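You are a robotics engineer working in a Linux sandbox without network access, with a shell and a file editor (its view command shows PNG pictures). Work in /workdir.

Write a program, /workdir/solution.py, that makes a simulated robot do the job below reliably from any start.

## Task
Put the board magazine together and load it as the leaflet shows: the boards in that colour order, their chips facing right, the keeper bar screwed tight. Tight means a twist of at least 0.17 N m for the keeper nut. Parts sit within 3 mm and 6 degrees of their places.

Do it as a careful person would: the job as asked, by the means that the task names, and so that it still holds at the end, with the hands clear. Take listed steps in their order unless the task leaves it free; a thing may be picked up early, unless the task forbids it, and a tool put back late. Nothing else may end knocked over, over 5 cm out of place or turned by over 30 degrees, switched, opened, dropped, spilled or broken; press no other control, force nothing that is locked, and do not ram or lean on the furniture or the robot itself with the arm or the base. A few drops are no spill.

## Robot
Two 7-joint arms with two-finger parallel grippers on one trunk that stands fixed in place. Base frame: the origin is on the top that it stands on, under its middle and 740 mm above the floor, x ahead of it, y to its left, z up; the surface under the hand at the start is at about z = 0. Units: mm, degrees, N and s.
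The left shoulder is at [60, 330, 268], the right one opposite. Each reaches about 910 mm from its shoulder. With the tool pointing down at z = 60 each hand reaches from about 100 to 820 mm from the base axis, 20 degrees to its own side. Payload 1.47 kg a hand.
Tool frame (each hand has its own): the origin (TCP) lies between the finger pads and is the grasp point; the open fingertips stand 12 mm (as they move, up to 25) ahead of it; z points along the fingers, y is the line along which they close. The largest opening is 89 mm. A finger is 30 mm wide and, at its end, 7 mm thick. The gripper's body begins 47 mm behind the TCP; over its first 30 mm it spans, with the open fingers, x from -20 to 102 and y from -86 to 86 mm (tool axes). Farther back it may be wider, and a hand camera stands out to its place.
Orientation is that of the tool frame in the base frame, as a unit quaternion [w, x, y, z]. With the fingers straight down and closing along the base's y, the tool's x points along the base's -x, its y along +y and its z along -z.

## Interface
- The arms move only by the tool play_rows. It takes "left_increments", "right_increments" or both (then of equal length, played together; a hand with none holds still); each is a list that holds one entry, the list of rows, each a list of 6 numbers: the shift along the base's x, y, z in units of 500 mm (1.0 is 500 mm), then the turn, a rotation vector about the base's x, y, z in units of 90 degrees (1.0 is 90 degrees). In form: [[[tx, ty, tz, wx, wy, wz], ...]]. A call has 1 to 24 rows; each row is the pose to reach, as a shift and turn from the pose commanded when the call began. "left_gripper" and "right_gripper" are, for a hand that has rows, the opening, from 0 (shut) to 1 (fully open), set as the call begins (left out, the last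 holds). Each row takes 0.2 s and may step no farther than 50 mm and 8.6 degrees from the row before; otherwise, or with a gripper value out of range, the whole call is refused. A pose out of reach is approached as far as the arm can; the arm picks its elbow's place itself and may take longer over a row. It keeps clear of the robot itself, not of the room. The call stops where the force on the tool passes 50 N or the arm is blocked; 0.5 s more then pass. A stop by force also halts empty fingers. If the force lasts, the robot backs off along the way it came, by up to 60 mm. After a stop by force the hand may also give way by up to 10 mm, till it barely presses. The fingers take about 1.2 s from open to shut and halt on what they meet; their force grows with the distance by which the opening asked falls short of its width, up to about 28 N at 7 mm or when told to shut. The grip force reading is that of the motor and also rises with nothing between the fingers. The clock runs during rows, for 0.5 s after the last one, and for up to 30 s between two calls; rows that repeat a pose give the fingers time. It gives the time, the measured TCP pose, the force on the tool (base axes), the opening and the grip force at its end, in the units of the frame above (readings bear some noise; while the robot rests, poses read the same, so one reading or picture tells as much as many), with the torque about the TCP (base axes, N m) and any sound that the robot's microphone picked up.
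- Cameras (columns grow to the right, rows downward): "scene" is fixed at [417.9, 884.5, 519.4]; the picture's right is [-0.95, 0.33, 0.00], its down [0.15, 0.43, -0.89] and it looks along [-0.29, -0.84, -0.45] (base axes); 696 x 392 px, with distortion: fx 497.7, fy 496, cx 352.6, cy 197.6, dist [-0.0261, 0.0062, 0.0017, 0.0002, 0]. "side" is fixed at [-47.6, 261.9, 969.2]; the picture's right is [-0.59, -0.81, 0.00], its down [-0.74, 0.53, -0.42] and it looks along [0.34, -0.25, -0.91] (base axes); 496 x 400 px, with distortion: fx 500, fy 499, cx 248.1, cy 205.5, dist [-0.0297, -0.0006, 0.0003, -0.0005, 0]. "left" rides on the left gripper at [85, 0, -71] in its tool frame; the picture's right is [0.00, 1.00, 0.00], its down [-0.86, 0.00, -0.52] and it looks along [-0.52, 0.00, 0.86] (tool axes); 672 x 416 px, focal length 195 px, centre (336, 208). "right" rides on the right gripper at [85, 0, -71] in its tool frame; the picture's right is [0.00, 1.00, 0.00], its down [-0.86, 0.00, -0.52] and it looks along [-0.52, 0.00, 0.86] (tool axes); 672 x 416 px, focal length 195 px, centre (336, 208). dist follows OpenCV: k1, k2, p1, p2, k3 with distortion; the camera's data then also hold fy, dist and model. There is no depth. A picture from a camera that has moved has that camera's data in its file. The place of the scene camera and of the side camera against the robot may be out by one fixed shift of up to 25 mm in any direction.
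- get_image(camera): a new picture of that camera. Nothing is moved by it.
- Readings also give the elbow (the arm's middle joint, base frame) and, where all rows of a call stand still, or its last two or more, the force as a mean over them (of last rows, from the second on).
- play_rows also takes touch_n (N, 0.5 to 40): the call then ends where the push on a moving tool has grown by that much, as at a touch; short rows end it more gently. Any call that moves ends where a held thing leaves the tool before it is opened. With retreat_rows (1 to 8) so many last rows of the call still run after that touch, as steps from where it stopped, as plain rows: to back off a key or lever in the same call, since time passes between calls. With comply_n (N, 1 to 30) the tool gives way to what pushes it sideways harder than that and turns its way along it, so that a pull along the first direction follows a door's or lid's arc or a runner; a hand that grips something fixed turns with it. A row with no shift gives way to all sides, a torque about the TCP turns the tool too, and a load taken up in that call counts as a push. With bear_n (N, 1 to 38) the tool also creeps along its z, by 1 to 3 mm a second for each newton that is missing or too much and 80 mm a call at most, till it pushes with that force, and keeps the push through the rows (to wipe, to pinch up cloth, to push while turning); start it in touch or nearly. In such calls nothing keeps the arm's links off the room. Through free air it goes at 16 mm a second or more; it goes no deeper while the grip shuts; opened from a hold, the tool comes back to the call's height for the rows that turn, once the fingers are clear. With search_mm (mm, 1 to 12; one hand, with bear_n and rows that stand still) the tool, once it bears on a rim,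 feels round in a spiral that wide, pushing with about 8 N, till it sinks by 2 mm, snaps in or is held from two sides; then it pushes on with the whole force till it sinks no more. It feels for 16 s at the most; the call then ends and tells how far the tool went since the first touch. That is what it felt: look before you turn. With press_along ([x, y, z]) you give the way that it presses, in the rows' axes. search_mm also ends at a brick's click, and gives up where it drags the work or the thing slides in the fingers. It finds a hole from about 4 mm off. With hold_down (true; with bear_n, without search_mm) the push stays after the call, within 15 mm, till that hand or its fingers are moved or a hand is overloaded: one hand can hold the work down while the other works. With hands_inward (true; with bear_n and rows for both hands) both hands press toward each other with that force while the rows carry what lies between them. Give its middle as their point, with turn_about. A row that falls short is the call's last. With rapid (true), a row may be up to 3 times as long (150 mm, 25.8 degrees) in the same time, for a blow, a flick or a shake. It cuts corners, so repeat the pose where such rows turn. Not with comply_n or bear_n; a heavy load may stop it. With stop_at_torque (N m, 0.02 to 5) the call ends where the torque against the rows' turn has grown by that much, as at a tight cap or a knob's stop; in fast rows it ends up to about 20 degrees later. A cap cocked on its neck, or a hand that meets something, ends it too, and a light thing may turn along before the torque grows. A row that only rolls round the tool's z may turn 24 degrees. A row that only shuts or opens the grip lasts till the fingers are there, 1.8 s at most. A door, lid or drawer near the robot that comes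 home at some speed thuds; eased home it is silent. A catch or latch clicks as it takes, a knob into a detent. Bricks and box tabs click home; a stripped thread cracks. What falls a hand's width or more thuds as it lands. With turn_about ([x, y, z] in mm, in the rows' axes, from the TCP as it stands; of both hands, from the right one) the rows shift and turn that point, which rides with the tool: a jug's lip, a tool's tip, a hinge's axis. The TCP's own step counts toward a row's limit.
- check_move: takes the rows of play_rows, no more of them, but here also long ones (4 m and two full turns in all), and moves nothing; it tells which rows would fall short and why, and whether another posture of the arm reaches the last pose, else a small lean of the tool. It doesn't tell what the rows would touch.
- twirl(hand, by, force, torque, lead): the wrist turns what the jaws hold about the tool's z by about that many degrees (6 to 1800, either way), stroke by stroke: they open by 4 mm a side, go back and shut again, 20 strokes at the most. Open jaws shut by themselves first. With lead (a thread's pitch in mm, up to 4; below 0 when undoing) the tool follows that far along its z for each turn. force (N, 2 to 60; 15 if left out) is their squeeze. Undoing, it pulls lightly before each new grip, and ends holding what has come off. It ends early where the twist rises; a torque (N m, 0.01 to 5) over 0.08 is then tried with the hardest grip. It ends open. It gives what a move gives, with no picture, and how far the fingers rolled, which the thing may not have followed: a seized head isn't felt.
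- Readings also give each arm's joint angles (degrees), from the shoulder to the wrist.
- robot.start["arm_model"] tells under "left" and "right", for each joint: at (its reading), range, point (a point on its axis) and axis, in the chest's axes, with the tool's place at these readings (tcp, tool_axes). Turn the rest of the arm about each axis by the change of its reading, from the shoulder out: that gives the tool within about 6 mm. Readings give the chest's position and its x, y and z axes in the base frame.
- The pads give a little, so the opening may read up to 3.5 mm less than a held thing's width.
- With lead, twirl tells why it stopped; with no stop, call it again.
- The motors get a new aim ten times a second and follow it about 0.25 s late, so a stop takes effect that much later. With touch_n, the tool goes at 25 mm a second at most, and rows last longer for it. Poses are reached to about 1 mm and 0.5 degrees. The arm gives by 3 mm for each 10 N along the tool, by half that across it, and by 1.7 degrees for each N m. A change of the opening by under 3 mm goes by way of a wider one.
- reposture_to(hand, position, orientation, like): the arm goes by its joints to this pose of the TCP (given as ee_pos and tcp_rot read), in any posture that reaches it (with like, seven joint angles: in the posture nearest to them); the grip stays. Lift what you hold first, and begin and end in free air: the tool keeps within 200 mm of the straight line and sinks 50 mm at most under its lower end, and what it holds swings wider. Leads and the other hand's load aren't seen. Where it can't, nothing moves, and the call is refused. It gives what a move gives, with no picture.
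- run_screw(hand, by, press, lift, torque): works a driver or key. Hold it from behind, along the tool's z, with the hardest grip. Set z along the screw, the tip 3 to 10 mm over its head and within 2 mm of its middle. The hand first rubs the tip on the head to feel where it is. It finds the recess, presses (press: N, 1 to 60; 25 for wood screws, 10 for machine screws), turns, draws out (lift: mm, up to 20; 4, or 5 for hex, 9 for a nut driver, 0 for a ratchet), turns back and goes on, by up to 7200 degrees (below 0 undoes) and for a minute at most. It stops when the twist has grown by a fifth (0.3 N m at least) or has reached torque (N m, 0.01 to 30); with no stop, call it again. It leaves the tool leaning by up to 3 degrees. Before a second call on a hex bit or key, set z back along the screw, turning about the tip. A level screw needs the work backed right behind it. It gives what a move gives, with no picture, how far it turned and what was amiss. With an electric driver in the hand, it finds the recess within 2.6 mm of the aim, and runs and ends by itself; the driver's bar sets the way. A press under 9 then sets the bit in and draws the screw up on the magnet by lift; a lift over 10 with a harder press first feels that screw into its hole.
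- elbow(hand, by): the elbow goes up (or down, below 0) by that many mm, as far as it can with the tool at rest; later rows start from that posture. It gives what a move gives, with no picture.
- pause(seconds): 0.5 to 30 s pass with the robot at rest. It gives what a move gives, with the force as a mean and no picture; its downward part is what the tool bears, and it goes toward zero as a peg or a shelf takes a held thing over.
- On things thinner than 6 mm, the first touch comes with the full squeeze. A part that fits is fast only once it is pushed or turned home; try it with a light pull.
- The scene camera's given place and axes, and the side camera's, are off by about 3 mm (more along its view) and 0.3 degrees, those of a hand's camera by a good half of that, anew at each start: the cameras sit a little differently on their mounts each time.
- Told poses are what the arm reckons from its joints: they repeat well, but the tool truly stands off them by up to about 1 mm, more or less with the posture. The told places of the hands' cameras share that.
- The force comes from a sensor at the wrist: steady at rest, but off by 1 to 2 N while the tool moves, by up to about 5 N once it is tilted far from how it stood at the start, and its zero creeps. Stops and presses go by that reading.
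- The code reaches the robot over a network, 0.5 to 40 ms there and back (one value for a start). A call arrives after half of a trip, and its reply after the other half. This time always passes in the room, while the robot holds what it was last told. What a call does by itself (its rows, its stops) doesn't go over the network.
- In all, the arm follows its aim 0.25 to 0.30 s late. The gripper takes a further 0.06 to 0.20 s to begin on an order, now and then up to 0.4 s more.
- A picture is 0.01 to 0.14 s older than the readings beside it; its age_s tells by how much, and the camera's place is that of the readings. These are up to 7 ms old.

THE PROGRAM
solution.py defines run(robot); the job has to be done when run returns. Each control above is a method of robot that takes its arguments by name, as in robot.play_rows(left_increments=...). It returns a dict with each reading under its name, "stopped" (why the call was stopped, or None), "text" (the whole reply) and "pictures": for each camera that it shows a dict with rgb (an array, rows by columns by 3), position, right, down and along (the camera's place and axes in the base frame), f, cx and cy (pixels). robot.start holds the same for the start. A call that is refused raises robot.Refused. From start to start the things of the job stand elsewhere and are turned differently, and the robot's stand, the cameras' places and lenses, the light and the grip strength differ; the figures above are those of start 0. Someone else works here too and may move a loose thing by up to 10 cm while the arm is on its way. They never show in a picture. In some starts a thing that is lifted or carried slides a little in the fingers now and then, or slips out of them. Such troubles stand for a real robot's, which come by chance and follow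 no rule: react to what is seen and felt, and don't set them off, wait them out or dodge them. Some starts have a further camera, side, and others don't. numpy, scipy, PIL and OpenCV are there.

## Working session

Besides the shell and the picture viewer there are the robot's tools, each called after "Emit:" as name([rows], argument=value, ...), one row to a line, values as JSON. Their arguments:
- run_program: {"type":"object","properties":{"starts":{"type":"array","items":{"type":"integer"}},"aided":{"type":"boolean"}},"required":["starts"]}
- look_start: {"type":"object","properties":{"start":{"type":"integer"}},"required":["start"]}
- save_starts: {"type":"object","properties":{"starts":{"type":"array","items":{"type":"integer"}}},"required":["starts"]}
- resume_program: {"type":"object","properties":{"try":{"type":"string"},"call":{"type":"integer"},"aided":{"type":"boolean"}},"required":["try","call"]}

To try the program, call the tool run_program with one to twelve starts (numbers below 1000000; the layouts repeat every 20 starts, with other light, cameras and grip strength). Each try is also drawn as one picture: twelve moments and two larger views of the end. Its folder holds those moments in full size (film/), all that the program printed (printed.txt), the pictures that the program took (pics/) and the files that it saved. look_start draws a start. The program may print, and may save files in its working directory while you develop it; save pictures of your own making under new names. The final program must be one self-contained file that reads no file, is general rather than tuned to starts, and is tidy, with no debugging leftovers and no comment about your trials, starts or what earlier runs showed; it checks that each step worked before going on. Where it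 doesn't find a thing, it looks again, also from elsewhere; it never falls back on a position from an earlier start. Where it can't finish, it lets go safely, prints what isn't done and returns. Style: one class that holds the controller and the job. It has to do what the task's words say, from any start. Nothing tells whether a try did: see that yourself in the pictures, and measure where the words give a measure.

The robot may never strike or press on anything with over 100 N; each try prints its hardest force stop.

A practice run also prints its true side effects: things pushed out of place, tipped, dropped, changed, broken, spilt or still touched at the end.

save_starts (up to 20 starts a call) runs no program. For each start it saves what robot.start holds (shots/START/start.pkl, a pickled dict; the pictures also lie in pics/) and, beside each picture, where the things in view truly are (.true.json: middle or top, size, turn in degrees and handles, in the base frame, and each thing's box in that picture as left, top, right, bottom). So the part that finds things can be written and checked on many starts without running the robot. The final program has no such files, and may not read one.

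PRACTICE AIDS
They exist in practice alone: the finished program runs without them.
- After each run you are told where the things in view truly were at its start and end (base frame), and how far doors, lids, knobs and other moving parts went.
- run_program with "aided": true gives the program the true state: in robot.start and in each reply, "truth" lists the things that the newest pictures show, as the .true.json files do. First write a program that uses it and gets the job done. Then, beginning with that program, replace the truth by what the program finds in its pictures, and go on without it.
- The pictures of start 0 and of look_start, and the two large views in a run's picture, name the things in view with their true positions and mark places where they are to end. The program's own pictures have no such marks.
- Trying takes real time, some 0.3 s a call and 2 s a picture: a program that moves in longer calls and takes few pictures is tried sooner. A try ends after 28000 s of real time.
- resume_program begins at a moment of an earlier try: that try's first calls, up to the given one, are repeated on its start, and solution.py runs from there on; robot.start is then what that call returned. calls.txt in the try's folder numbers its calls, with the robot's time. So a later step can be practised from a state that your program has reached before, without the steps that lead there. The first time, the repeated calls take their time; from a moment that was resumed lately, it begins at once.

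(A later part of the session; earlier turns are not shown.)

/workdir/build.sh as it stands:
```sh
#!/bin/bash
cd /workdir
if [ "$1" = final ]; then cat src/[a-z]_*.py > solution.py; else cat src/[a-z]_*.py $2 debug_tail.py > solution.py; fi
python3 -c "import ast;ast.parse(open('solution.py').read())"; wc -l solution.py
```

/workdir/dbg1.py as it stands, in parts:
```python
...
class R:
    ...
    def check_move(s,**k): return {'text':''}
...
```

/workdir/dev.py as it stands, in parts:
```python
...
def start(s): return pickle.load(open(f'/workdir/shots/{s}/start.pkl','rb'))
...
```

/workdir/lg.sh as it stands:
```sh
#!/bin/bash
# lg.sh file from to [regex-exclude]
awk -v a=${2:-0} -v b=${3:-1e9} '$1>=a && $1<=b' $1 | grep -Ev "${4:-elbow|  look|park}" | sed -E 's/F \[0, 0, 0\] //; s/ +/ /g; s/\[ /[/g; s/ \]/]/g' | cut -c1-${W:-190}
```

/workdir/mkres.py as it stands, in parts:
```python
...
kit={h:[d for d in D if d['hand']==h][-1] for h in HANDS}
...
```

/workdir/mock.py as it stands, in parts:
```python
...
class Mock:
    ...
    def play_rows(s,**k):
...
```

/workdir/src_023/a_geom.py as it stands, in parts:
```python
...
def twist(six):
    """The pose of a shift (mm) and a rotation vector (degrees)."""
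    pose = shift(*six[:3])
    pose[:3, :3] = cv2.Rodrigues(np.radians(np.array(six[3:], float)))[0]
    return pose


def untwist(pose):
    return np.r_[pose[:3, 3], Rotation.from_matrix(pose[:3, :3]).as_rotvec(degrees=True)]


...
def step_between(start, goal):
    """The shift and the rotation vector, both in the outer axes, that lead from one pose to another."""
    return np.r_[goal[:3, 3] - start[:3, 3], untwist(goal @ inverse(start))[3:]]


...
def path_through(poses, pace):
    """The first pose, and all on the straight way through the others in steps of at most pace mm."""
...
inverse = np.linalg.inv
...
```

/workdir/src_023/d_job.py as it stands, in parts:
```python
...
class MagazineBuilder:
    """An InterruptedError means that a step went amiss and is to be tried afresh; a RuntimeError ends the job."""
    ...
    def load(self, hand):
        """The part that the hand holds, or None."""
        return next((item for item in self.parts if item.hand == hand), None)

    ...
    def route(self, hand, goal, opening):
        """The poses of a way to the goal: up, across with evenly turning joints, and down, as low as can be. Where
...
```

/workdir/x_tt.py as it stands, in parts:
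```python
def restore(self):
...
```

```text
stopped, as the keeper nut could not be put in. Not done: the keeper nuts
the left hand has no free way
the left hand has no free way
the left hand has no free way

start 152: the program crashed; ended at 1803 s after 713 calls; force stops 0; side effects: none; picture: runs/023_start152/film.png
truly, at the start (base frame, mm): grooved wall middle [394.0, 70.0, 44.0], turned -90.0 degrees; grooved wall middle [366.0, 70.0, 44.0], turned 90.0 degrees; green finished board middle [360.0, 346.0, 52.0], turned 0.0 degrees; green finished board middle [280.0, -134.0, 52.0], turned 0.0 degrees; blue finished board middle [360.0, -214.0, 52.0], turned 0.0 degrees; red finished board middle [280.0, 266.0, 52.0], turned 0.0 degrees; green finished board middle [280.0, -214.0, 52.0], turned 0.0 degrees; blue finished board middle [280.0, 346.0, 52.0], turned 0.0 degrees; blue finished board middle [360.0, 266.0, 52.0], turned 0.0 degrees; red finished board middle [360.0, -134.0, 52.0], turned 0.0 degrees; end plate middle [198.0, 295.0, 30.0], turned -90.0 degrees; end plate middle [198.0, -155.0, 30.0], turned -90.0 degrees; keeper bar middle [322.0, 70.0, 20.0], turned -90.0 degrees; keeper nut middle [180.0, 464.0, 7.0], turned -67.0 degrees; keeper nut middle [218.0, -278.0, 15.0], turned 87.0 degrees; board magazine leaflet middle [553.0, 48.0, 133.0], turned -90.0 degrees
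truly, at the end (base frame, mm): grooved wall middle [271.0, 70.0, 50.0], turned -90.0 degrees; grooved wall middle [197.0, 70.0, 50.0], turned 90.0 degrees; green finished board middle [234.0, 57.0, 72.0], turned 0.0 degrees; green finished board middle [234.0, 145.0, 72.0], turned 0.0 degrees; blue finished board middle [234.0, 101.0, 72.0], turned 0.0 degrees; red finished board middle [234.0, -9.0, 72.0], turned 0.0 degrees; green finished board middle [234.0, 123.0, 72.0], turned 0.0 degrees; blue finished board middle [234.0, 35.0, 72.0], turned 0.0 degrees; blue finished board middle [234.0, 13.0, 72.0], turned 0.0 degrees; red finished board middle [234.0, 79.0, 72.0], turned 0.0 degrees; end plate middle [234.0, 165.0, 64.0], turned 180.0 degrees; end plate middle [234.0, -24.0, 64.0], turned 0.0 degrees; keeper bar middle [302.0, 75.0, 17.0], turned -90.0 degrees; keeper nut middle [180.0, 464.0, 7.0], turned -67.0 degrees; keeper nut middle [218.0, -278.0, 15.0], turned 87.0 degrees
drops {0: 0.9397501027501807, 2: 0.43276718029643413, 5: 0.41446907227065655, 8: 0.7112035153093923, 12: 0.7633807435086422, 14: 0.20852643240596797}
the leaflet shows green, green, blue, red, green, blue, blue, red
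dropped on purpose; trying again
the right arm did not get there: it fell short; trying again
dropped on purpose; trying again
the right arm did not get there: it fell short; trying again
the right arm did not get there: it fell short; trying again
dropped on purpose; trying again
dropped on purpose; trying again
dropped on purpose; trying again
FAILED bar12 the keeper bar is nowhere to be seen
Traceback (most recent call last):
  File "solution.py", line 1904, in run
    try: b.do_job()
         ~~~~~~~~^^
  File "solution.py", line 1802, in do_job
    steps[0][1]()
    ~~~~~~~~~~~^^
  File "solution.py", line 1768, in lay_bar
    self.install(self.bar)
    ~~~~~~~~~~~~^^^^^^^^^^
  File "solution.py", line 1862, in outer
    if after: after(self, r, *a, **k)
              ~~~~~^^^^^^^^^^^^^^^^^^
  File "solution.py", line 1894, in <lambda>
    _wrap('install', before=lambda s, it: _log('INSTALL', _name(it), getattr(it, 'colour', ''), 'goal', _p(it.goal)), after=lambda s, r, it: _log('HOME', _name(it), error_of(it)[0], round(error_of(it)[1], 1)))
                                                                                                                                                                     ~~~~~~~~^^^^
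  File "solution.py", line 469, in error_of
    errors = [step_between(item.goal @ turn(z=yaw), item.pose) for yaw in item.kind.turns]
              ~~~~~~~~~~~~^^^^^^^^^^^^^^^^^^^^^^^^^^^^^^^^^^^^
  File "solution.py", line 54, in step_between
    return np.r_[goal[:3, 3] - start[:3, 3], untwist(goal @ inverse(start))[3:]]
                 ~~~~^^^^^^^
TypeError: 'NoneType' object is not subscriptable

start 154: the program crashed; ended at 1436 s after 601 calls; force stops 0; side effects: none; picture: runs/023_start154/film.png
truly, at the start (base frame, mm): grooved wall middle [394.0, 120.0, 44.0], turned -90.0 degrees; grooved wall middle [366.0, 120.0, 44.0], turned 90.0 degrees; green finished board middle [360.0, 396.0, 52.0], turned 0.0 degrees; green finished board middle [280.0, -84.0, 52.0], turned 0.0 degrees; blue finished board middle [360.0, -164.0, 52.0], turned 0.0 degrees; red finished board middle [280.0, 316.0, 52.0], turned 0.0 degrees; green finished board middle [280.0, -164.0, 52.0], turned 0.0 degrees; blue finished board middle [280.0, 396.0, 52.0], turned 0.0 degrees; blue finished board middle [360.0, 316.0, 52.0], turned 0.0 degrees; red finished board middle [360.0, -84.0, 52.0], turned 0.0 degrees; end plate middle [198.0, 345.0, 30.0], turned -90.0 degrees; end plate middle [198.0, -105.0, 30.0], turned -90.0 degrees; keeper bar middle [322.0, 120.0, 20.0], turned -90.0 degrees; keeper nut middle [243.0, 463.0, 15.0], turned 36.0 degrees; keeper nut middle [155.0, -243.0, 8.0], turned 120.0 degrees; board magazine leaflet middle [540.0, 69.0, 133.0], turned -89.0 degrees
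truly, at the end (base frame, mm): grooved wall middle [271.0, 120.0, 50.0], turned -90.0 degrees; grooved wall middle [197.0, 120.0, 50.0], turned 90.0 degrees; green finished board middle [234.0, 107.0, 72.0], turned 0.0 degrees; green finished board middle [234.0, 195.0, 72.0], turned 0.0 degrees; blue finished board middle [234.0, 151.0, 72.0], turned 0.0 degrees; red finished board middle [234.0, 41.0, 72.0], turned 0.0 degrees; green finished board middle [234.0, 173.0, 72.0], turned 0.0 degrees; blue finished board middle [234.0, 85.0, 72.0], turned 0.0 degrees; blue finished board middle [234.0, 63.0, 72.0], turned 0.0 degrees; red finished board middle [234.0, 129.0, 72.0], turned 0.0 degrees; end plate middle [234.0, 215.0, 64.0], turned -180.0 degrees; end plate middle [99.0, 13.0, 2.0], turned 152.0 degrees; keeper bar middle [341.0, 136.0, 18.0], turned -90.0 degrees; keeper nut middle [243.0, 463.0, 15.0], turned 36.0 degrees; keeper nut middle [155.0, -243.0, 8.0], turned 120.0 degrees
drops {0: 0.7977175590448885, 3: 0.7342905135751103, 4: 0.7293949095968115, 9: 0.6559571064841153, 12: 0.7709482998316062, 13: 0.6071709662843201}
the leaflet shows green, green, blue, red, green, blue, blue, red
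dropped on purpose; trying again
dropped on purpose; trying again
FAILED plate3 the end plate lies where no hand can take it
dropped on purpose; trying again
dropped on purpose; trying again
dropped on purpose; trying again
FAILED bar12 the keeper bar is nowhere to be seen
Traceback (most recent call last):
  File "solution.py", line 1904, in run
    try: b.do_job()
         ~~~~~~~~^^
  File "solution.py", line 1802, in do_job
    steps[0][1]()
    ~~~~~~~~~~~^^
  File "solution.py", line 1768, in lay_bar
    self.install(self.bar)
    ~~~~~~~~~~~~^^^^^^^^^^
  File "solution.py", line 1862, in outer
    if after: after(self, r, *a, **k)
              ~~~~~^^^^^^^^^^^^^^^^^^
  File "solution.py", line 1894, in <lambda>
    _wrap('install', before=lambda s, it: _log('INSTALL', _name(it), getattr(it, 'colour', ''), 'goal', _p(it.goal)), after=lambda s, r, it: _log('HOME', _name(it), error_of(it)[0], round(error_of(it)[1], 1)))
                                                                                                                                                                     ~~~~~~~~^^^^
  File "solution.py", line 469, in error_of
    errors = [step_between(item.goal @ turn(z=yaw), item.pose) for yaw in item.kind.turns]
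              ~~~~~~~~~~~~^^^^^^^^^^^^^^^^^^^^^^^^^^^^^^^^^^^^
  File "solution.py", line 54, in step_between
    return np.r_[goal[:3, 3] - start[:3, 3], untwist(goal @ inverse(start))[3:]]
                 ~~~~^^^^^^^
TypeError: 'NoneType' object is not subscriptable

start 155: the program ran to its end; ended at 1869 s after 674 calls; force stops 0; side effects: none; picture: runs/023_start155/film.png
truly, at the start (base frame, mm): grooved wall middle [394.0, 120.0, 44.0], turned -90.0 degrees; grooved wall middle [366.0, 120.0, 44.0], turned 90.0 degrees; green finished board middle [360.0, 396.0, 52.0], turned 0.0 degrees; green finished board middle [280.0, -84.0, 52.0], turned 0.0 degrees; blue finished board middle [360.0, -164.0, 52.0], turned 0.0 degrees; red finished board middle [280.0, 316.0, 52.0], turned 0.0 degrees; green finished board middle [280.0, -164.0, 52.0], turned 0.0 degrees; blue finished board middle [280.0, 396.0, 52.0], turned 0.0 degrees; blue finished board middle [360.0, 316.0, 52.0], turned 0.0 degrees; red finished board middle [360.0, -84.0, 52.0], turned 0.0 degrees; end plate middle [198.0, 345.0, 30.0], turned -90.0 degrees; end plate middle [198.0, -105.0, 30.0], turned -90.0 degrees; keeper bar middle [322.0, 120.0, 20.0], turned -90.0 degrees; keeper nut middle [408.0, 281.0, 15.0], turned 100.0 degrees; keeper nut middle [320.0, -248.0, 10.0], turned 132.0 degrees; board magazine leaflet middle [546.0, 130.0, 133.0], turned -86.0 degrees
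truly, at the end (base frame, mm): grooved wall middle [270.0, 120.0, 50.0], turned -90.0 degrees; grooved wall middle [197.0, 120.0, 50.0], turned 90.0 degrees; green finished board middle [234.0, 107.0, 72.0], turned 0.0 degrees; green finished board middle [233.0, 195.0, 72.0], turned 0.0 degrees; blue finished board middle [233.0, 151.0, 72.0], turned 0.0 degrees; red finished board middle [233.0, 41.0, 72.0], turned 0.0 degrees; green finished board middle [234.0, 173.0, 72.0], turned 0.0 degrees; blue finished board middle [234.0, 85.0, 72.0], turned 0.0 degrees; blue finished board middle [233.0, 63.0, 72.0], turned 0.0 degrees; red finished board middle [233.0, 129.0, 72.0], turned 0.0 degrees; end plate middle [162.0, 347.0, 9.0], turned -93.0 degrees; end plate middle [234.0, 25.0, 64.0], turned 0.0 degrees; keeper bar middle [233.0, 120.0, 121.0], turned -90.0 degrees; keeper nut middle [234.0, 244.0, 132.0], turned 49.0 degrees; keeper nut middle [234.0, -4.0, 132.0], turned 18.0 degrees
drops {1: 0.2095112164139536, 2: 0.3622625401857916, 11: 0.3095793492087954, 7: 0.3616217814296532, 99: 0.5658275949812555, 14: 0.5214780992089467}
the leaflet shows green, green, blue, red, green, blue, blue, red
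dropped on purpose; trying again
dropped on purpose; trying again
the right hand has no free way; trying again
the left arm did not get there: it fell short; trying again
the right arm did not get there: stopped in row 11 (left hand): the arm was blocked (arm near the other arm); the commanded pose is now the measured one; trying again
the right arm did not get there: it fell short; trying again
the right arm did not get there: it fell short; trying again
FAILED plate2 the end plate lies where no hand can take it
dropped on purpose; trying again
dropped on purpose; trying again
the magazine is built, loaded and screwed tight

start 156: the program ran to its end; ended at 4569 s after 2936 calls; force stops 6, the hardest at 50 N; side effects: magazine keeper is still touched; picture: runs/023_start156/film.png
truly, at the start (base frame, mm): grooved wall middle [444.0, 170.0, 44.0], turned -90.0 degrees; grooved wall middle [416.0, 170.0, 44.0], turned 90.0 degrees; green finished board middle [410.0, 446.0, 52.0], turned 0.0 degrees; green finished board middle [330.0, -34.0, 52.0], turned 0.0 degrees; blue finished board middle [410.0, -114.0, 52.0], turned 0.0 degrees; red finished board middle [330.0, 366.0, 52.0], turned 0.0 degrees; green finished board middle [330.0, -114.0, 52.0], turned 0.0 degrees; blue finished board middle [330.0, 446.0, 52.0], turned 0.0 degrees; blue finished board middle [410.0, 366.0, 52.0], turned 0.0 degrees; red finished board middle [410.0, -34.0, 52.0], turned 0.0 degrees; end plate middle [248.0, 395.0, 30.0], turned -90.0 degrees; end plate middle [248.0, -55.0, 30.0], turned -90.0 degrees; keeper bar middle [372.0, 170.0, 20.0], turned -90.0 degrees; keeper nut middle [218.0, 442.0, 15.0], turned 86.0 degrees; keeper nut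 middle [93.0, 87.0, 7.0], turned 150.0 degrees; board magazine leaflet middle [595.0, 135.0, 133.0], turned -87.0 degrees
truly, at the end (base frame, mm): grooved wall middle [307.0, 197.0, 50.0], turned -77.0 degrees; grooved wall middle [236.0, 182.0, 50.0], turned 103.0 degrees; green finished board middle [442.0, 636.0, 4.0], turned -81.0 degrees; green finished board middle [333.0, 642.0, 5.0], turned 91.0 degrees; blue finished board middle [251.0, -303.0, 6.0], turned -85.0 degrees; red finished board middle [329.0, 366.0, 52.0], turned 0.0 degrees; green finished board middle [347.0, -358.0, 6.0], turned 1.0 degrees; blue finished board middle [329.0, 446.0, 52.0], turned 0.0 degrees; blue finished board middle [409.0, 366.0, 52.0], turned 0.0 degrees; red finished board middle [449.0, -295.0, 5.0], turned -4.0 degrees; end plate middle [168.0, 390.0, 2.0], turned -82.0 degrees; end plate middle [311.0, -299.0, 2.0], turned -180.0 degrees; keeper bar middle [283.0, 168.0, 166.0], turned -90.0 degrees; keeper nut middle [189.0, 443.0, 10.0], turned 88.0 degrees; keeper nut middle [93.0, 87.0, 7.0], turned 150.0 degrees; magazine base middle [272.0, 190.0, 72.0], turned -77.0 degrees
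 way; trying again
the left hand has no free way; trying again
the left hand has no free way; trying again
the left hand has no free way; trying again
the left hand has no free way; trying again
the left hand has no free way; trying again
the left hand has no free way; trying again
the left hand has no free way; trying again
the left hand has no free way; trying again
the left hand has no free way; trying again
the left hand has no free way; trying again
the left hand has no free way; trying again
the left hand has no free way; trying again
the left hand has no free way; trying again
the left hand has no free way; trying again
the left hand has no free way; trying again
the left hand has no free way; trying again
FAILED board4 the board could not be put in
the left hand has no free way; trying again
the left hand has no free way; trying again
the left hand has no free way; trying again
the left hand has no free way; trying again
the left hand has no free way; trying again
the left hand has no free way; trying again
the left hand has no free way; trying again
the left hand has no free way; trying again
the left hand has no free way; trying again
the left hand has no free way; trying again
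the left hand has no free way; trying again
the left hand has no free way; trying again
the left hand has no free way; trying again
the left hand has no free way; trying again
the left hand has no free way; trying again
the left hand has no free way; trying again
the left hand has no free way; trying again
the left hand has no free way; trying again
the left hand has no free way; trying again
the left hand has no free way; trying again
the left hand has no free way; trying again
the left hand has no free way; trying again
the left hand has no free way; trying again
the left hand has no free way; trying again
the left hand has no free way; trying again
the left hand has no free way; trying again
the left hand has no free way; trying again
the left hand has no free way; trying again
the left hand has no free way; trying again
the left hand has no free way; trying again
the left hand has no free way; trying again
FAILED bar12 the keeper bar could not be put in
stopped, as there is no room to lay the keeper bar down. Not done: the keeper bar, the keeper nuts
there is no room to lay the keeper bar down
there is no room to lay the keeper bar down
there is no room to lay the keeper bar down
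the left hand has no free way
the left hand has no free way
the left hand has no free way
```

```bash
cd /workdir
first(){ grep -n -m1 -E "$2" runs/023_start$1/log.txt | cut -d: -f2 | awk '{print int($1)}'; }
for s in 145 149 142; do echo == $s; grep -E "!!" runs/023_start$s/log.txt | awk '{t=int($1); $1="";$2=""; k=substr($0,1,50); if(k!=p) print t, k; p=k}' | head -14 | tr '\n' ';'; echo; done
```

```text
== 145
207   !! travel dropped on purpose;305   !! travel the right hand has no free way;497   !! move the right arm did not get there: it fell;859   !! travel dropped on purpose;1297   !! move the right arm did not get there: it fell;
== 149
137   !! travel dropped on purpose;1026   !! hand_over the board has to be held another wa;1522   !! move the left arm did not get there: it fell ;1582   !! travel the left hand has no free way;1597   !! move the left arm did not get there: it fell ;1597   !! travel the left hand has no free way;1609   !! move the left arm did not get there: it fell ;1609   !! travel the left hand has no free way;1609   !! install the keeper nut could not be put in;1609   !! travel the left hand has no free way;
== 142
91   !! travel dropped on purpose;261   !! take the fingers did not get hold of the wall;489   !! call the end plate slipped out;492   !! move the right arm did not get there: stopped;493   !! move the right arm did not get there: it fell;605   !! call the end plate slipped out;677   !! travel dropped on purpose;775   !! call the end plate slipped out;1041   !! travel dropped on purpose;1400   !! move the right arm did not get there: it fell;1400   !! travel the right hand has no free way;1739   !! install the keeper nut could not be put in;1739   !! travel the right hand has no free way;
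```

```bash
cd /workdir && echo 145; W=270 ./lg.sh runs/023_start145/log.txt 1283 1299.5 "park|fit|likel" | sed -E 's/F \[[^]]*\] //; s/ t: .*//' | head -14; echo 149;  W=270 ./lg.sh runs/023_start149/log.txt 1508 1528 "park|fit|likel" | sed -E 's/F \[[^]]*\] //; s/ t: .*//' | head -14; echo 142; W=300 ./lg.sh runs/023_start142/log.txt 1385 1401 "park|fit|likel" | sed -E 's/F \[[^]]*\] //; s/ t: .*//' | head -10; grep -m1 -A1 "1297.* move" runs/023_start145/log.txt | head -1 | cut -c200-; python3 - <<'E'
import pickle
st=pickle.load(open('/workdir/shots/5/start.pkl','rb')); print(st['arm_model']['right']['range'])
E
```

```text
145
 1286.1 262 l play_ [102.8 -0.6 99.4] op 36.7 [5, 9, 31, 129, 2, 52, 125] 
 1287.5 262 l repos [102.6 -0.3 99.] op 36.7 [34, 8, 1, 129, 8, 52, 120] 
 1287.5 262 look 124 l True [115.5 88.2 171.5] kit [284.04 70.63 0.89 0.06 0.05 -0.1]
 1289.9 263 l play_ [95.5 -1.6 58.3] op 26.8 [34, 12, 2, 132, 9, 45, 120] 
 1292.1 263 l play_ {'touch_n': 6} [92.3 -1.1 40.4] op 26.8 [35, 14, 2, 133, 9, 42, 120] 
 1293.2 263 l play_ [92.2 -1.1 40.4] op 22.9 [35, 14, 2, 133, 9, 42, 120] 
 1294.6 263 noroute left from [91.5 -1.2 65.5] to [3.9 -0.1 185.7] [35. 10. 2. 133. 9. 46. 120.] room 5.6 piece 13 vs green [0. -10.8 72.] 5.6 | [44. -15. -0. 139. 9. 65. 130.] room -103.8 piece 19 vs unknown [6.7 -75.9 307.3] -34.6 |
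 1297.0 263 !! move the right arm did not get there: it fell short goal [45. -246.7 805.5 -135.1 -35.9 -85.9] at [33.4 -63.7 244.2 20.5 176.6 7.7] [48. -14. 4. 130. 2. 58. -116.] [35. 10. 2. 133. 9. 46. 120.]
 1297.0 264 noroute left from [91.4 -1.3 65.3] to [-3.9 0.1 185.7] [35. 10. 2. 133. 9. 46. 120.] room 5.1 piece 13 vs green [0. -10.8 72.] 5.1 | [55. -27. -0. 152. -12. 50. -28.] room -92.7 piece 17 vs unknown [25.6 -67.8 307.3] -26.9 |
 1298.6 264 !! move the right arm did not get there: it fell short goal [45. -246.7 805.5 -135.1 -35.9 -85.9] at [33.2 -63.7 245. 20.4 176.6 7.7] [48. -14. 4. 130. 2. 58. -116.] [35. 10. 2. 133. 9. 46. 120.]
 1298.6 265 noroute left from [91.4 -1.2 65.4] to [-3.9 0.1 185.7] [35. 10. 2. 133. 9. 46. 120.] room 5.1 piece 13 vs green [0. -10.8 72.] 5.1 | [55. -27. -0. 152. -12. 50. -28.] room -105.0 piece 17 vs unknown [25.4 -67.8 308.1] -27.0 |
149
 1509.2 227 r repos [92.6 -298.7 806.1] op 37.2 [30, -35, 0, 78, 0, 72, 0] 
 1514.8 227 l play_ [53.9 -273.7 171.3] op 88.8 [37, 23, 32, 99, -10, 68, 105] 
 1517.4 227 l play_ [-58.1 -354.2 77.3] op 88.8 [53, 34, 29, 101, -21, 51, 122] 
 1518.8 227 l repos [-57.9 -353.8 77.6] op 88.8 [78, 30, 1, 102, -1, 48, 109] 
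 1518.8 227 look 147 l True [13.9 -312.6 144.1] kit [233.48 120.01 -0.62 0.08 0.09 0.14]
 1522.3 228 l play_ [-76.9 -356.5 71.8] op 88.8 [64, 27, 16, 114, 0, 30, 56] 
 1522.3 228 !! move the left arm did not get there: it fell short goal [-57.9 -329.2 71.8 113.4 -113.4 25.1] at [-76.9 -356.5 71.8 164.6 -32.1 -2.9] [64. 27. 16. 114. -0. 30. 56.] [30. -35. 0. 78. 0. 72. -0.]
 1522.3 228 LOCATE nut14
 1525.8 228 l play_ [-58.1 -354.2 77.] op 88.8 [78, 30, 1, 102, -1, 48, 109] 
 1525.8 228 look 148 l True [14.2 -313.4 142.6] kit [233.83 120.13 -0.63 0.11 0.1 0.14]
142
 1385.1 264 r repos [-103.2 123.1 137.1] op 88.8 [82, 17, 0, 111, 0, 52, 82] 
 1385.1 264 look 138 r True [-14.3 121.5 210.2] kit [233.98 70.82 0.15 0.06 -0.05 -0.04]
 1389.9 265 r play_ [-103.2 42.9 177.9] op 88.8 [79, -13, 2, 149, 13, 19, 160] 
 1389.9 265 look 139 r True [-106.7 -67.4 207.4] kit [235.47 72.05 -0.22 0.06 -0.05 0.05]
 1397.1 267 r play_ [-109.8 44.2 178.8] op 88.8 [94, -3, -13, 130, -1, 49, 47] 
 1400.3 267 r play_ [-106.4 96.6 114.1] op 88.8 [92, 15, -10, 119, 3, 47, -35] 
 1400.3 267 !! move the right arm did not get there: it fell short goal [-103.7 122.7 86.5 46.6 173.9 -0.] at [-106.4 96.6 114.1 96.1 151.6 0.2] [92. 15. -10. 119. 3. 47. -35.] [30. -35. -0. 78. 0. 72. -0.]
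 1400.3 267 LOCATE board4
 1400.3 269 noroute right from [-106.4 96.6 114.1] to [91.4 -247.4 806.5] [92. 15. -10. 119. 3. 47. -35.] room 12.2 piece 21 vs unknown [-206. 201.2 268.6] 8.1 | [30. -35. -0. 78. -0. 72. 0.] room 30 piece 0 vs beige [56. 0. 4.] 20 |
 1400.3 269 !! travel the right hand has no free way
6.] [ 35.  10.   2. 133.   9.  46. 120.] t: 1297.0 left_ee_pos: [375.5, 69.1, 66.1] left_tcp_rot: [-0.067, 0.704, 0.704, -0.068] left_contact_force: [0.1, -0.3, -1.5] left_torque: [0.06, 0.03, 0.01] left_opening: 22.9 left_finger_force: 28.3
[[-175.0, 175.0], [-116.0, 118.0], [-175.0, 175.0], [-3.0, 181.0], [-175.0, 175.0], [-95.0, 178.0], [-175.0, 175.0]]
```

```bash
cd /workdir && cat mkres.py; awk '$0~/15(1[89]|2[0-3])\./' runs/023_start149/calls.txt | cut -c1-200 | head; awk '$0~/129[2-7]\./' runs/023_start145/calls.txt | cut -c1-200| head -8; echo; W=200 ./lg.sh runs/023_start156/log.txt 0 5000 "xxxx" | grep -E "!!|DROP|DRAG|HOME|force" | head -14 | sed -E 's/ t: .*//'
```

```text
# mkres.py RUN time : writes x_state.py, which restores the builder as it was at the last view before that time
from dev import *
from dev import _RUNS
run=sys.argv[1]; t=float(sys.argv[2]); load(run,0); D=[d for d in _RUNS[run] if d['t']<=t+.05]; last=D[-1]
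L=lambda a: None if a is None else np.round(a,5).tolist()
kit={h:[d for d in D if d['hand']==h][-1] for h in HANDS}
S=start(int(run.split('start')[1])%20)
calls=[l.split() for l in open(f'runs/{run}/calls.txt')]
open('x_state.py','w').write(f'''

def restore(self):
    self.parts=[]
    try: self.overview=None; self.take_stock()
    except TypeError: del self.overview
    self.kit={{h:squared(np.array(k)) for h,k in { {h:L(d['kit']) for h,d in kit.items()} }.items()}}
    self.mount={{h:squared(np.array(k)) for h,k in { {h:L(inverse(d['told'])@d['kit']@d['pose']) for h,d in kit.items()} }.items()}}
    self.leaflet=LEAFLET.copy(); self.leaflet['box']={L(last['leaflet']['box'])}; self.order='green green blue red green blue blue red'.split()
    for it,(c,p) in zip(self.parts,{[(p[1],L(p[2])) for p in last['parts']]}):
        it.pose=None if p is None else squared(np.array(p)); it.sure=p is not None
        if c: it.colour,it.solids=c,board_solids(c)
''')
print(last['t'],[ (i,untwist(p[2]).round().tolist()) for i,p in enumerate(last['parts']) if p[2] is not None and i in map(int,sys.argv[3:])])
599 1518.8 s reposture_to
600 1518.8 s get_image
601 1522.3 s play_rows
532 1292.1 s play_rows
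533 1293.2 s play_rows
534 1294.6 s play_rows
535 1297.0 s play_rows

 102.8 18 DROP wall0 [128.8 0.5 159. -0. -0. 90.]
 104.0 18 !! travel dropped on purpose
 172.3 66 DRAG wall0 left 53.3 way [-0. -70. 0.] tool [93.7 0.5 55.8] [-0. 0. -10.] [10. -0. -0.]
 207.8 66 l play_ {'touch_n': 5} [93.9 0.6 55.] F [-0.6, -0.2, 1.3] op 0.0 [36, -2, -10, 152, 0, 29, 26] stopped in row 16 (left hand): the force on the tool changed by as much as was asked; the comma
 317.9 97 r play_ {'touch_n': 5} [-36. -0.6 85.8] F [0.0, -0.3, -0.1] op 7.0 [52, 23, 19, 113, -10, 45, 166] stopped in row 13 (right hand): the force on the tool changed by as much as was asked; the 
 320.4 98 HOME wall0 [0. -0.5 0.] 0.0
 362.2 102 l play_ {'touch_n': 5} [36.7 -1. 98.9] F [-0.4, -0.4, 0.1] op 7.0 [23, -19, 10, 160, 5, 39, 118] stopped in row 7 (left hand): the force on the tool changed by as much as was asked; the com
 366.2 102 l play_ {'touch_n': 5} [35. 0. 99.1] F [-1.1, -0.3, 1.2] op 7.0 [22, -20, 10, 160, 5, 39, 118] stopped in row 4 (left hand): the force on the tool changed by as much as was asked; the comma
 370.1 102 l play_ {'touch_n': 5} [34.3 -0.7 99.2] F [-0.1, -0.6, 0.5] op 7.0 [22, -20, 10, 160, 5, 40, 119] stopped in row 4 (left hand): the force on the tool changed by as much as was asked; the co
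 379.2 103 HOME wall1 [0. 0.5 0.] 0.0
 400.3 107 DROP plate2 [-36.5 224.8 155.4 0. 0.1 90.3]
 401.5 107 !! travel dropped on purpose
 460.1 129 DRAG plate2 right 59.9 way [-0. -70. 0.] tool [-114. 199.4 31.5] [-0. 0. -10.] [7.1 -7.1 -0.]
 492.2 129 !! move the right arm did not get there: it fell short goal [-114. 199.4 71.5 -166.3 68.9 0.] at [-98. 192. 123.5 166. -67.7 -1.8] [80. 58. -1. 45. 2. 77. 123.] [29. -35. 0. 78. 1. 72. -0.]
```

```bash
cd /workdir && W=215 ./lg.sh runs/023_start156/log.txt 492 1100 "xxxx" | grep -E "!!|DROP|DRAG|HOME|passed|blocked|take |gave" | sed -E 's/ t: .*//' | head -24; grep -n -E "passed|blocked|50 N" runs/023_start156/log.txt | sed -E 's/ +/ /g' | cut -c1-220 | head -8
```

```text
 492.2 129 !! move the right arm did not get there: it fell short goal [-114. 199.4 71.5 -166.3 68.9 0.] at [-98. 192. 123.5 166. -67.7 -1.8] [80. 58. -1. 45. 2. 77. 123.] [29. -35. 0. 78. 1. 72. -0.]
 492.2 153 DRAG plate2 right 77.4 way [-0. -100. 0.] tool [-114. 191.1 35.3] [-0. 3.4 -9.4] [0. 9.4 3.4]
 523.1 154 !! move the right arm did not get there: it fell short goal [-114. 191.1 75.3 -116.4 -116.4 -20.5] at [-102.6 155. 190. -128.7 -102.3 -13.6] [58. 30. 25. 91. -9. 45. 6.] [29. -35. 0. 78. 1. 72. -0.]
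 523.1 199 FAILED plate2 the end plate lies where no hand can take it
 523.1 199 HOME plate2 [-116.9 124.6 -59.8] 115.3
 523.1 202 take plate3 right cost 7.7 op 22 w 4 tip [-15. 0. 6.] z [0. 0. -10.] x [-0. -10. 0.]
 576.2 203 !! move the right arm did not get there: it fell short goal [14.8 -95.3 163. 180. 1.1 -0.3] at [13.9 -91.4 166.7 -179.1 -1.2 -0.3] [76. 4. -17. 123. 2. 52. 58.] [29. -35. 0. 78. 1. 72. -0.]
 579.0 203 !! move the right arm did not get there: it fell short goal [14.8 -95.3 163. 180. 1.1 -0.3] at [16.5 -99.5 166.1 179.3 0.8 -1.] [74. 4. -16. 123. 2. 54. 57.] [29. -35. 0. 78. 1. 72. -0.]
 593.5 205 !! move the right arm did not get there: it fell short goal [14.2 -94.7 142.4 180. 1.2 -0.3] at [13.7 -91.4 161.4 -179.5 -1.4 0.4] [79. 5. -20. 123. 3. 52. 56.] [10. -31. -14. 160. 39. 66. 57.]
 606.8 206 !! move the right arm did not get there: it fell short goal [-14.2 -96.3 157.4 -1.2 179.8 0.] at [-5. -101.8 207.2 85.8 158. 1.8] [75. -2. -14. 123. -1. 58. -61.] [28. -35. 1. 78. 2. 72. -1.]
 621.0 207 !! move the right arm did not get there: it fell short goal [-15.5 -95.8 140.1 1.2 -179.2 0.] at [-13.4 -92.3 158.5 -1. 179.3 0.7] [74. 2. -11. 127. 0. 50. -118.] [9. -32. -12. 160. 39. 67. 58.]
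 635.7 207 !! move the right arm did not get there: it fell short goal [15.5 -95.2 155.1 -180. -1.2 -1.3] at [7.7 -101.4 211.1 -156.5 -86.5 -0.4] [66. -1. -7. 122. 1. 59. 1.] [27. -35. 0. 78. 3. 72. -1.]
 641.7 207 r play_ [-17.2 -94.8 161.4] F [-0.1, 0.5, 1.0] op 3.9 [65, 2, -3, 126, 1, 52, -119] stopped in row 3 (right hand): the force on the tool passed its limit at 50 N (the readings are from after the 
 641.7 207 !! move the right arm did not get there: stopped in row 3 (right hand): the force on the tool passed its limit at 50 N (the readings are from after the stop); the commanded pose is now the measured one go
 649.4 208 r play_ [15.8 -95.8 181.6] F [0.0, -0.6, 2.0] op 3.9 [59, 3, 1, 121, -1, 56, 60] stopped in row 11 (right hand): the force on the tool passed its limit at 50 N (the readings are from after th 
 649.4 208 !! move the right arm did not get there: stopped in row 11 (right hand): the force on the tool passed its limit at 50 N (the readings are from after the stop); the commanded pose is now the measured one g
 651.4 208 !! move the right arm did not get there: it fell short goal [15.5 -95.2 155.1 -180. -1.2 -1.3] at [15.4 -93.4 161.5 -179.5 -1.7 -1.8] [58. 4. 2. 124. -1. 51. 59.] [27. -35. 0. 78. 3. 72. -1.]
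 653.2 208 r play_ [14.8 -94.1 161.7] F [0.9, 0.3, 1.5] op 3.9 [58, 4, 2, 123, -1, 52, 60] stopped in row 7 (right hand): the force on the tool passed its limit at 50 N (the readings are from after the 
 653.2 208 !! move the right arm did not get there: stopped in row 7 (right hand): the force on the tool passed its limit at 50 N (the readings are from after the stop); the commanded pose is now the measured one go
 660.9 208 r play_ [-16.1 -96.3 181.4] F [-0.1, -0.1, 1.1] op 3.9 [55, 1, 8, 124, 0, 57, -119] stopped in row 11 (right hand): the force on the tool passed its limit at 50 N (the readings are from after th 
 660.9 208 !! move the right arm did not get there: stopped in row 11 (right hand): the force on the tool passed its limit at 50 N (the readings are from after the stop); the commanded pose is now the measured one g
 669.0 208 !! move the right arm did not get there: it fell short goal [15.5 -95.2 155.1 -180. -1.2 -1.3] at [16. -94.2 161.6 -179.6 -1. -1.6] [50. 4. 10. 124. -2. 51. 60.] [27. -35. 0. 78. 3. 72. -1.]
 671.3 208 !! move the right arm did not get there: it fell short goal [15.5 -95.2 155.1 -180. -1.2 -1.3] at [14.7 -93.5 161.3 179.6 1.7 1.6] [50. 5. 10. 123. -2. 52. 60.] [27. -35. 0. 78. 3. 72. -1.]
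 676.5 208 !! move the right arm did not get there: it fell short goal [-15.5 -95.8 155.1 1.2 -179.2 0.] at [-6.6 -97.8 192.1 76.8 162.4 -0.4] [47. 0. 14. 123. -0. 57. -67.] [27. -35. 0. 78. 3. 72. -1.]
280: 641.7 207 r play_ [-17.2 -94.8 161.4] F [-0.1, 0.5, 1.0] op 3.9 [65, 2, -3, 126, 1, 52, -119] stopped in row 3 (right hand): the force on the tool passed its limit at 50 N (the readings are from after the 
281: 641.7 207 !! move the right arm did not get there: stopped in row 3 (right hand): the force on the tool passed its limit at 50 N (the readings are from after the stop); the commanded pose is now the measured one goa
283: 649.4 208 r play_ [ 15.8 -95.8 181.6] F [0.0, -0.6, 2.0] op 3.9 [59, 3, 1, 121, -1, 56, 60] stopped in row 11 (right hand): the force on the tool passed its limit at 50 N (the readings are from after th 
284: 649.4 208 !! move the right arm did not get there: stopped in row 11 (right hand): the force on the tool passed its limit at 50 N (the readings are from after the stop); the commanded pose is now the measured one go
289: 653.2 208 r play_ [ 14.8 -94.1 161.7] F [0.9, 0.3, 1.5] op 3.9 [58, 4, 2, 123, -1, 52, 60] stopped in row 7 (right hand): the force on the tool passed its limit at 50 N (the readings are from after the 
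290: 653.2 208 !! move the right arm did not get there: stopped in row 7 (right hand): the force on the tool passed its limit at 50 N (the readings are from after the stop); the commanded pose is now the measured one goa
292: 660.9 208 r play_ [-16.1 -96.3 181.4] F [-0.1, -0.1, 1.1] op 3.9 [55, 1, 8, 124, 0, 57, -119] stopped in row 11 (right hand): the force on the tool passed its limit at 50 N (the readings are from after th 
293: 660.9 208 !! move the right arm did not get there: stopped in row 11 (right hand): the force on the tool passed its limit at 50 N (the readings are from after the stop); the commanded pose is now the measured one go
```

```bash
cd /workdir && export OMP_NUM_THREADS=1 OPENBLAS_NUM_THREADS=1 && sed -i "s/^    self.mount={{h/    self.sightings={{h:[self.kit[h]] for h in HANDS}}\n&/" mkres.py && python3 mkres.py 023_start149 1518.8 && cat > x_t.py <<'E'

def _job(self):
    restore(self); self.parts[14].sure=False
    h='left'; goal=twist([-57.9,-329.2,71.8,113.4,-113.4,25.1])
    way=self.route(h,goal,88.8); path=path_through([self.aim[h],*(self.kit[h]@p for p in (*way,goal))],45)[1:]
    def rows(P): return [[(step_between(self.aim[h],p)/(500,500,500,90,90,90)).tolist() for p in P]]
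    print(len(path),[untwist(inverse(self.kit[h])@p).round().tolist() for p in path[::4]])
    r=self.robot.check_move(left_increments=rows(path[:22])); print({k:v for k,v in r.items() if k!='pictures'})
    r=self.robot.check_move(left_increments=rows(path[:2])); print({k:v for k,v in r.items() if k!='pictures'})
    r=self.robot.check_move(left_increments=rows(path[2::3])); print(r['text'])
    r=self.robot.play_rows(left_increments=rows(path[:22])); print(r['text'][-500:], r['stopped'], list(r))
MagazineBuilder.do_job=_job
E
cat x_state.py x_t.py > x_tt.py && ./build.sh dev x_tt.py
```

```text
1518.8 []
1925 solution.py
```

Emit:
resume_program(try="023_start149", call=599)

```text
start 149: the program ran to its end; ended at 1522 s after 4 calls; force stops 0; side effects: none; picture: runs/024_start149/film.png
truly, at the start (base frame, mm): grooved wall middle [394.0, 120.0, 44.0], turned -90.0 degrees; grooved wall middle [366.0, 120.0, 44.0], turned 90.0 degrees; green finished board middle [360.0, 396.0, 52.0], turned 0.0 degrees; green finished board middle [280.0, -84.0, 52.0], turned 0.0 degrees; blue finished board middle [360.0, -164.0, 52.0], turned 0.0 degrees; red finished board middle [280.0, 316.0, 52.0], turned 0.0 degrees; green finished board middle [280.0, -164.0, 52.0], turned 0.0 degrees; blue finished board middle [280.0, 396.0, 52.0], turned 0.0 degrees; blue finished board middle [360.0, 316.0, 52.0], turned 0.0 degrees; red finished board middle [360.0, -84.0, 52.0], turned 0.0 degrees; end plate middle [198.0, 345.0, 30.0], turned -90.0 degrees; end plate middle [198.0, -105.0, 30.0], turned -90.0 degrees; keeper bar middle [322.0, 120.0, 20.0], turned -90.0 degrees; keeper nut middle [122.0, 198.0, 7.0], turned -35.0 degrees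; keeper nut middle [176.0, -234.0, 15.0], turned -153.0 degrees; board magazine leaflet middle [543.0, 64.0, 133.0], turned -94.0 degrees
truly, at the end (base frame, mm): grooved wall middle [271.0, 120.0, 50.0], turned -90.0 degrees; grooved wall middle [197.0, 120.0, 50.0], turned 90.0 degrees; green finished board middle [234.0, 107.0, 72.0], turned 0.0 degrees; green finished board middle [234.0, 195.0, 72.0], turned 0.0 degrees; blue finished board middle [234.0, 151.0, 72.0], turned 0.0 degrees; red finished board middle [233.0, 41.0, 72.0], turned 0.0 degrees; green finished board middle [234.0, 173.0, 72.0], turned 0.0 degrees; blue finished board middle [233.0, 85.0, 72.0], turned 0.0 degrees; blue finished board middle [234.0, 63.0, 72.0], turned 0.0 degrees; red finished board middle [234.0, 129.0, 72.0], turned 0.0 degrees; end plate middle [234.0, 215.0, 64.0], turned -180.0 degrees; end plate middle [234.0, 25.0, 64.0], turned 0.0 degrees; keeper bar middle [234.0, 120.0, 121.0], turned -90.0 degrees; keeper nut middle [234.0, 244.0, 132.0], turned -92.0 degrees; keeper nut middle [176.0, -234.0, 15.0], turned -153.0 degrees; magazine base middle [234.0, 120.0, 72.0], turned -90.0 degrees
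27 [[-58.0, -353.0, 78.0, -174.0, -47.0, -0.0], [-67.0, -356.0, 75.0, 175.0, 21.0, -3.0], [-75.0, -357.0, 72.0, 171.0, -12.0, -5.0], [-78.0, -356.0, 71.0, 161.0, -42.0, -2.0], [-76.0, -351.0, 71.0, 147.0, -68.0, 5.0], [-69.0, -342.0, 71.0, 131.0, -92.0, 14.0], [-58.0, -329.0, 72.0, 113.0, -113.0, 25.0]]
{'stopped': None, 'text': "left hand would fall short: row 12, 13, 14, 15, 16, 17, 18, 19, 20, 21 (row 12: the arm would meet the robot's body; short by 0.0 mm and 3.0 degrees; another posture of the arm reaches the last pose)", 'left hand would fall short': "row 12, 13, 14, 15, 16, 17, 18, 19, 20, 21 (row 12: the arm would meet the robot's body; short by 0.0 mm and 3.0 degrees; another posture of the arm reaches the last pose)"}
{'stopped': None, 'text': 'every row is in reach', 'every row is in reach': ''}
left hand would fall short: row 5, 6, 7 (row 5: the arm would meet the robot's body; short by 3.0 mm and 18.0 degrees; another posture of the arm reaches the last pose)
robot's body; short by 0.0 mm and 3.0 degrees)
right_ee_pos: [324.7, -176.7, 807.1]
right_tcp_rot: [-0.14, 0.814, 0.22, 0.52]
right_contact_force: [-0.1, -0.6, 0.8]
right_torque: [-0.02, 0.07, 0.06]
right_opening: 37.2
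right_finger_force: 0.1
right_joint angles: [30.1, -35.1, 0.0, 77.9, 0.1, 72.2, -0.2]
right_elbow: [-48.9, -393.2, 538.0]
left joints allow a turn about the tool's z of: [0.0, -140.0]
chest position: [0.1, 0.1, 268.0]
chest axes: [[1.0, 0.0, 0.0], [0.0, 1.0, 0.0], [0.0, 0.0, 1.0]] None ['stopped', 'text', 't', 'left_ee_pos', 'left_tcp_rot', 'left_contact_force', 'left_torque', 'left_opening', 'left_finger_force', 'left_joint angles', 'left_elbow', 'left hand out of reach, approached as far as the arm can', 'right_ee_pos', 'right_tcp_rot', 'right_contact_force', 'right_torque', 'right_opening', 'right_finger_force', 'right_joint angles', 'right_elbow', "left joints allow a turn about the tool's z of", 'chest position', 'chest axes', 'pictures']
```

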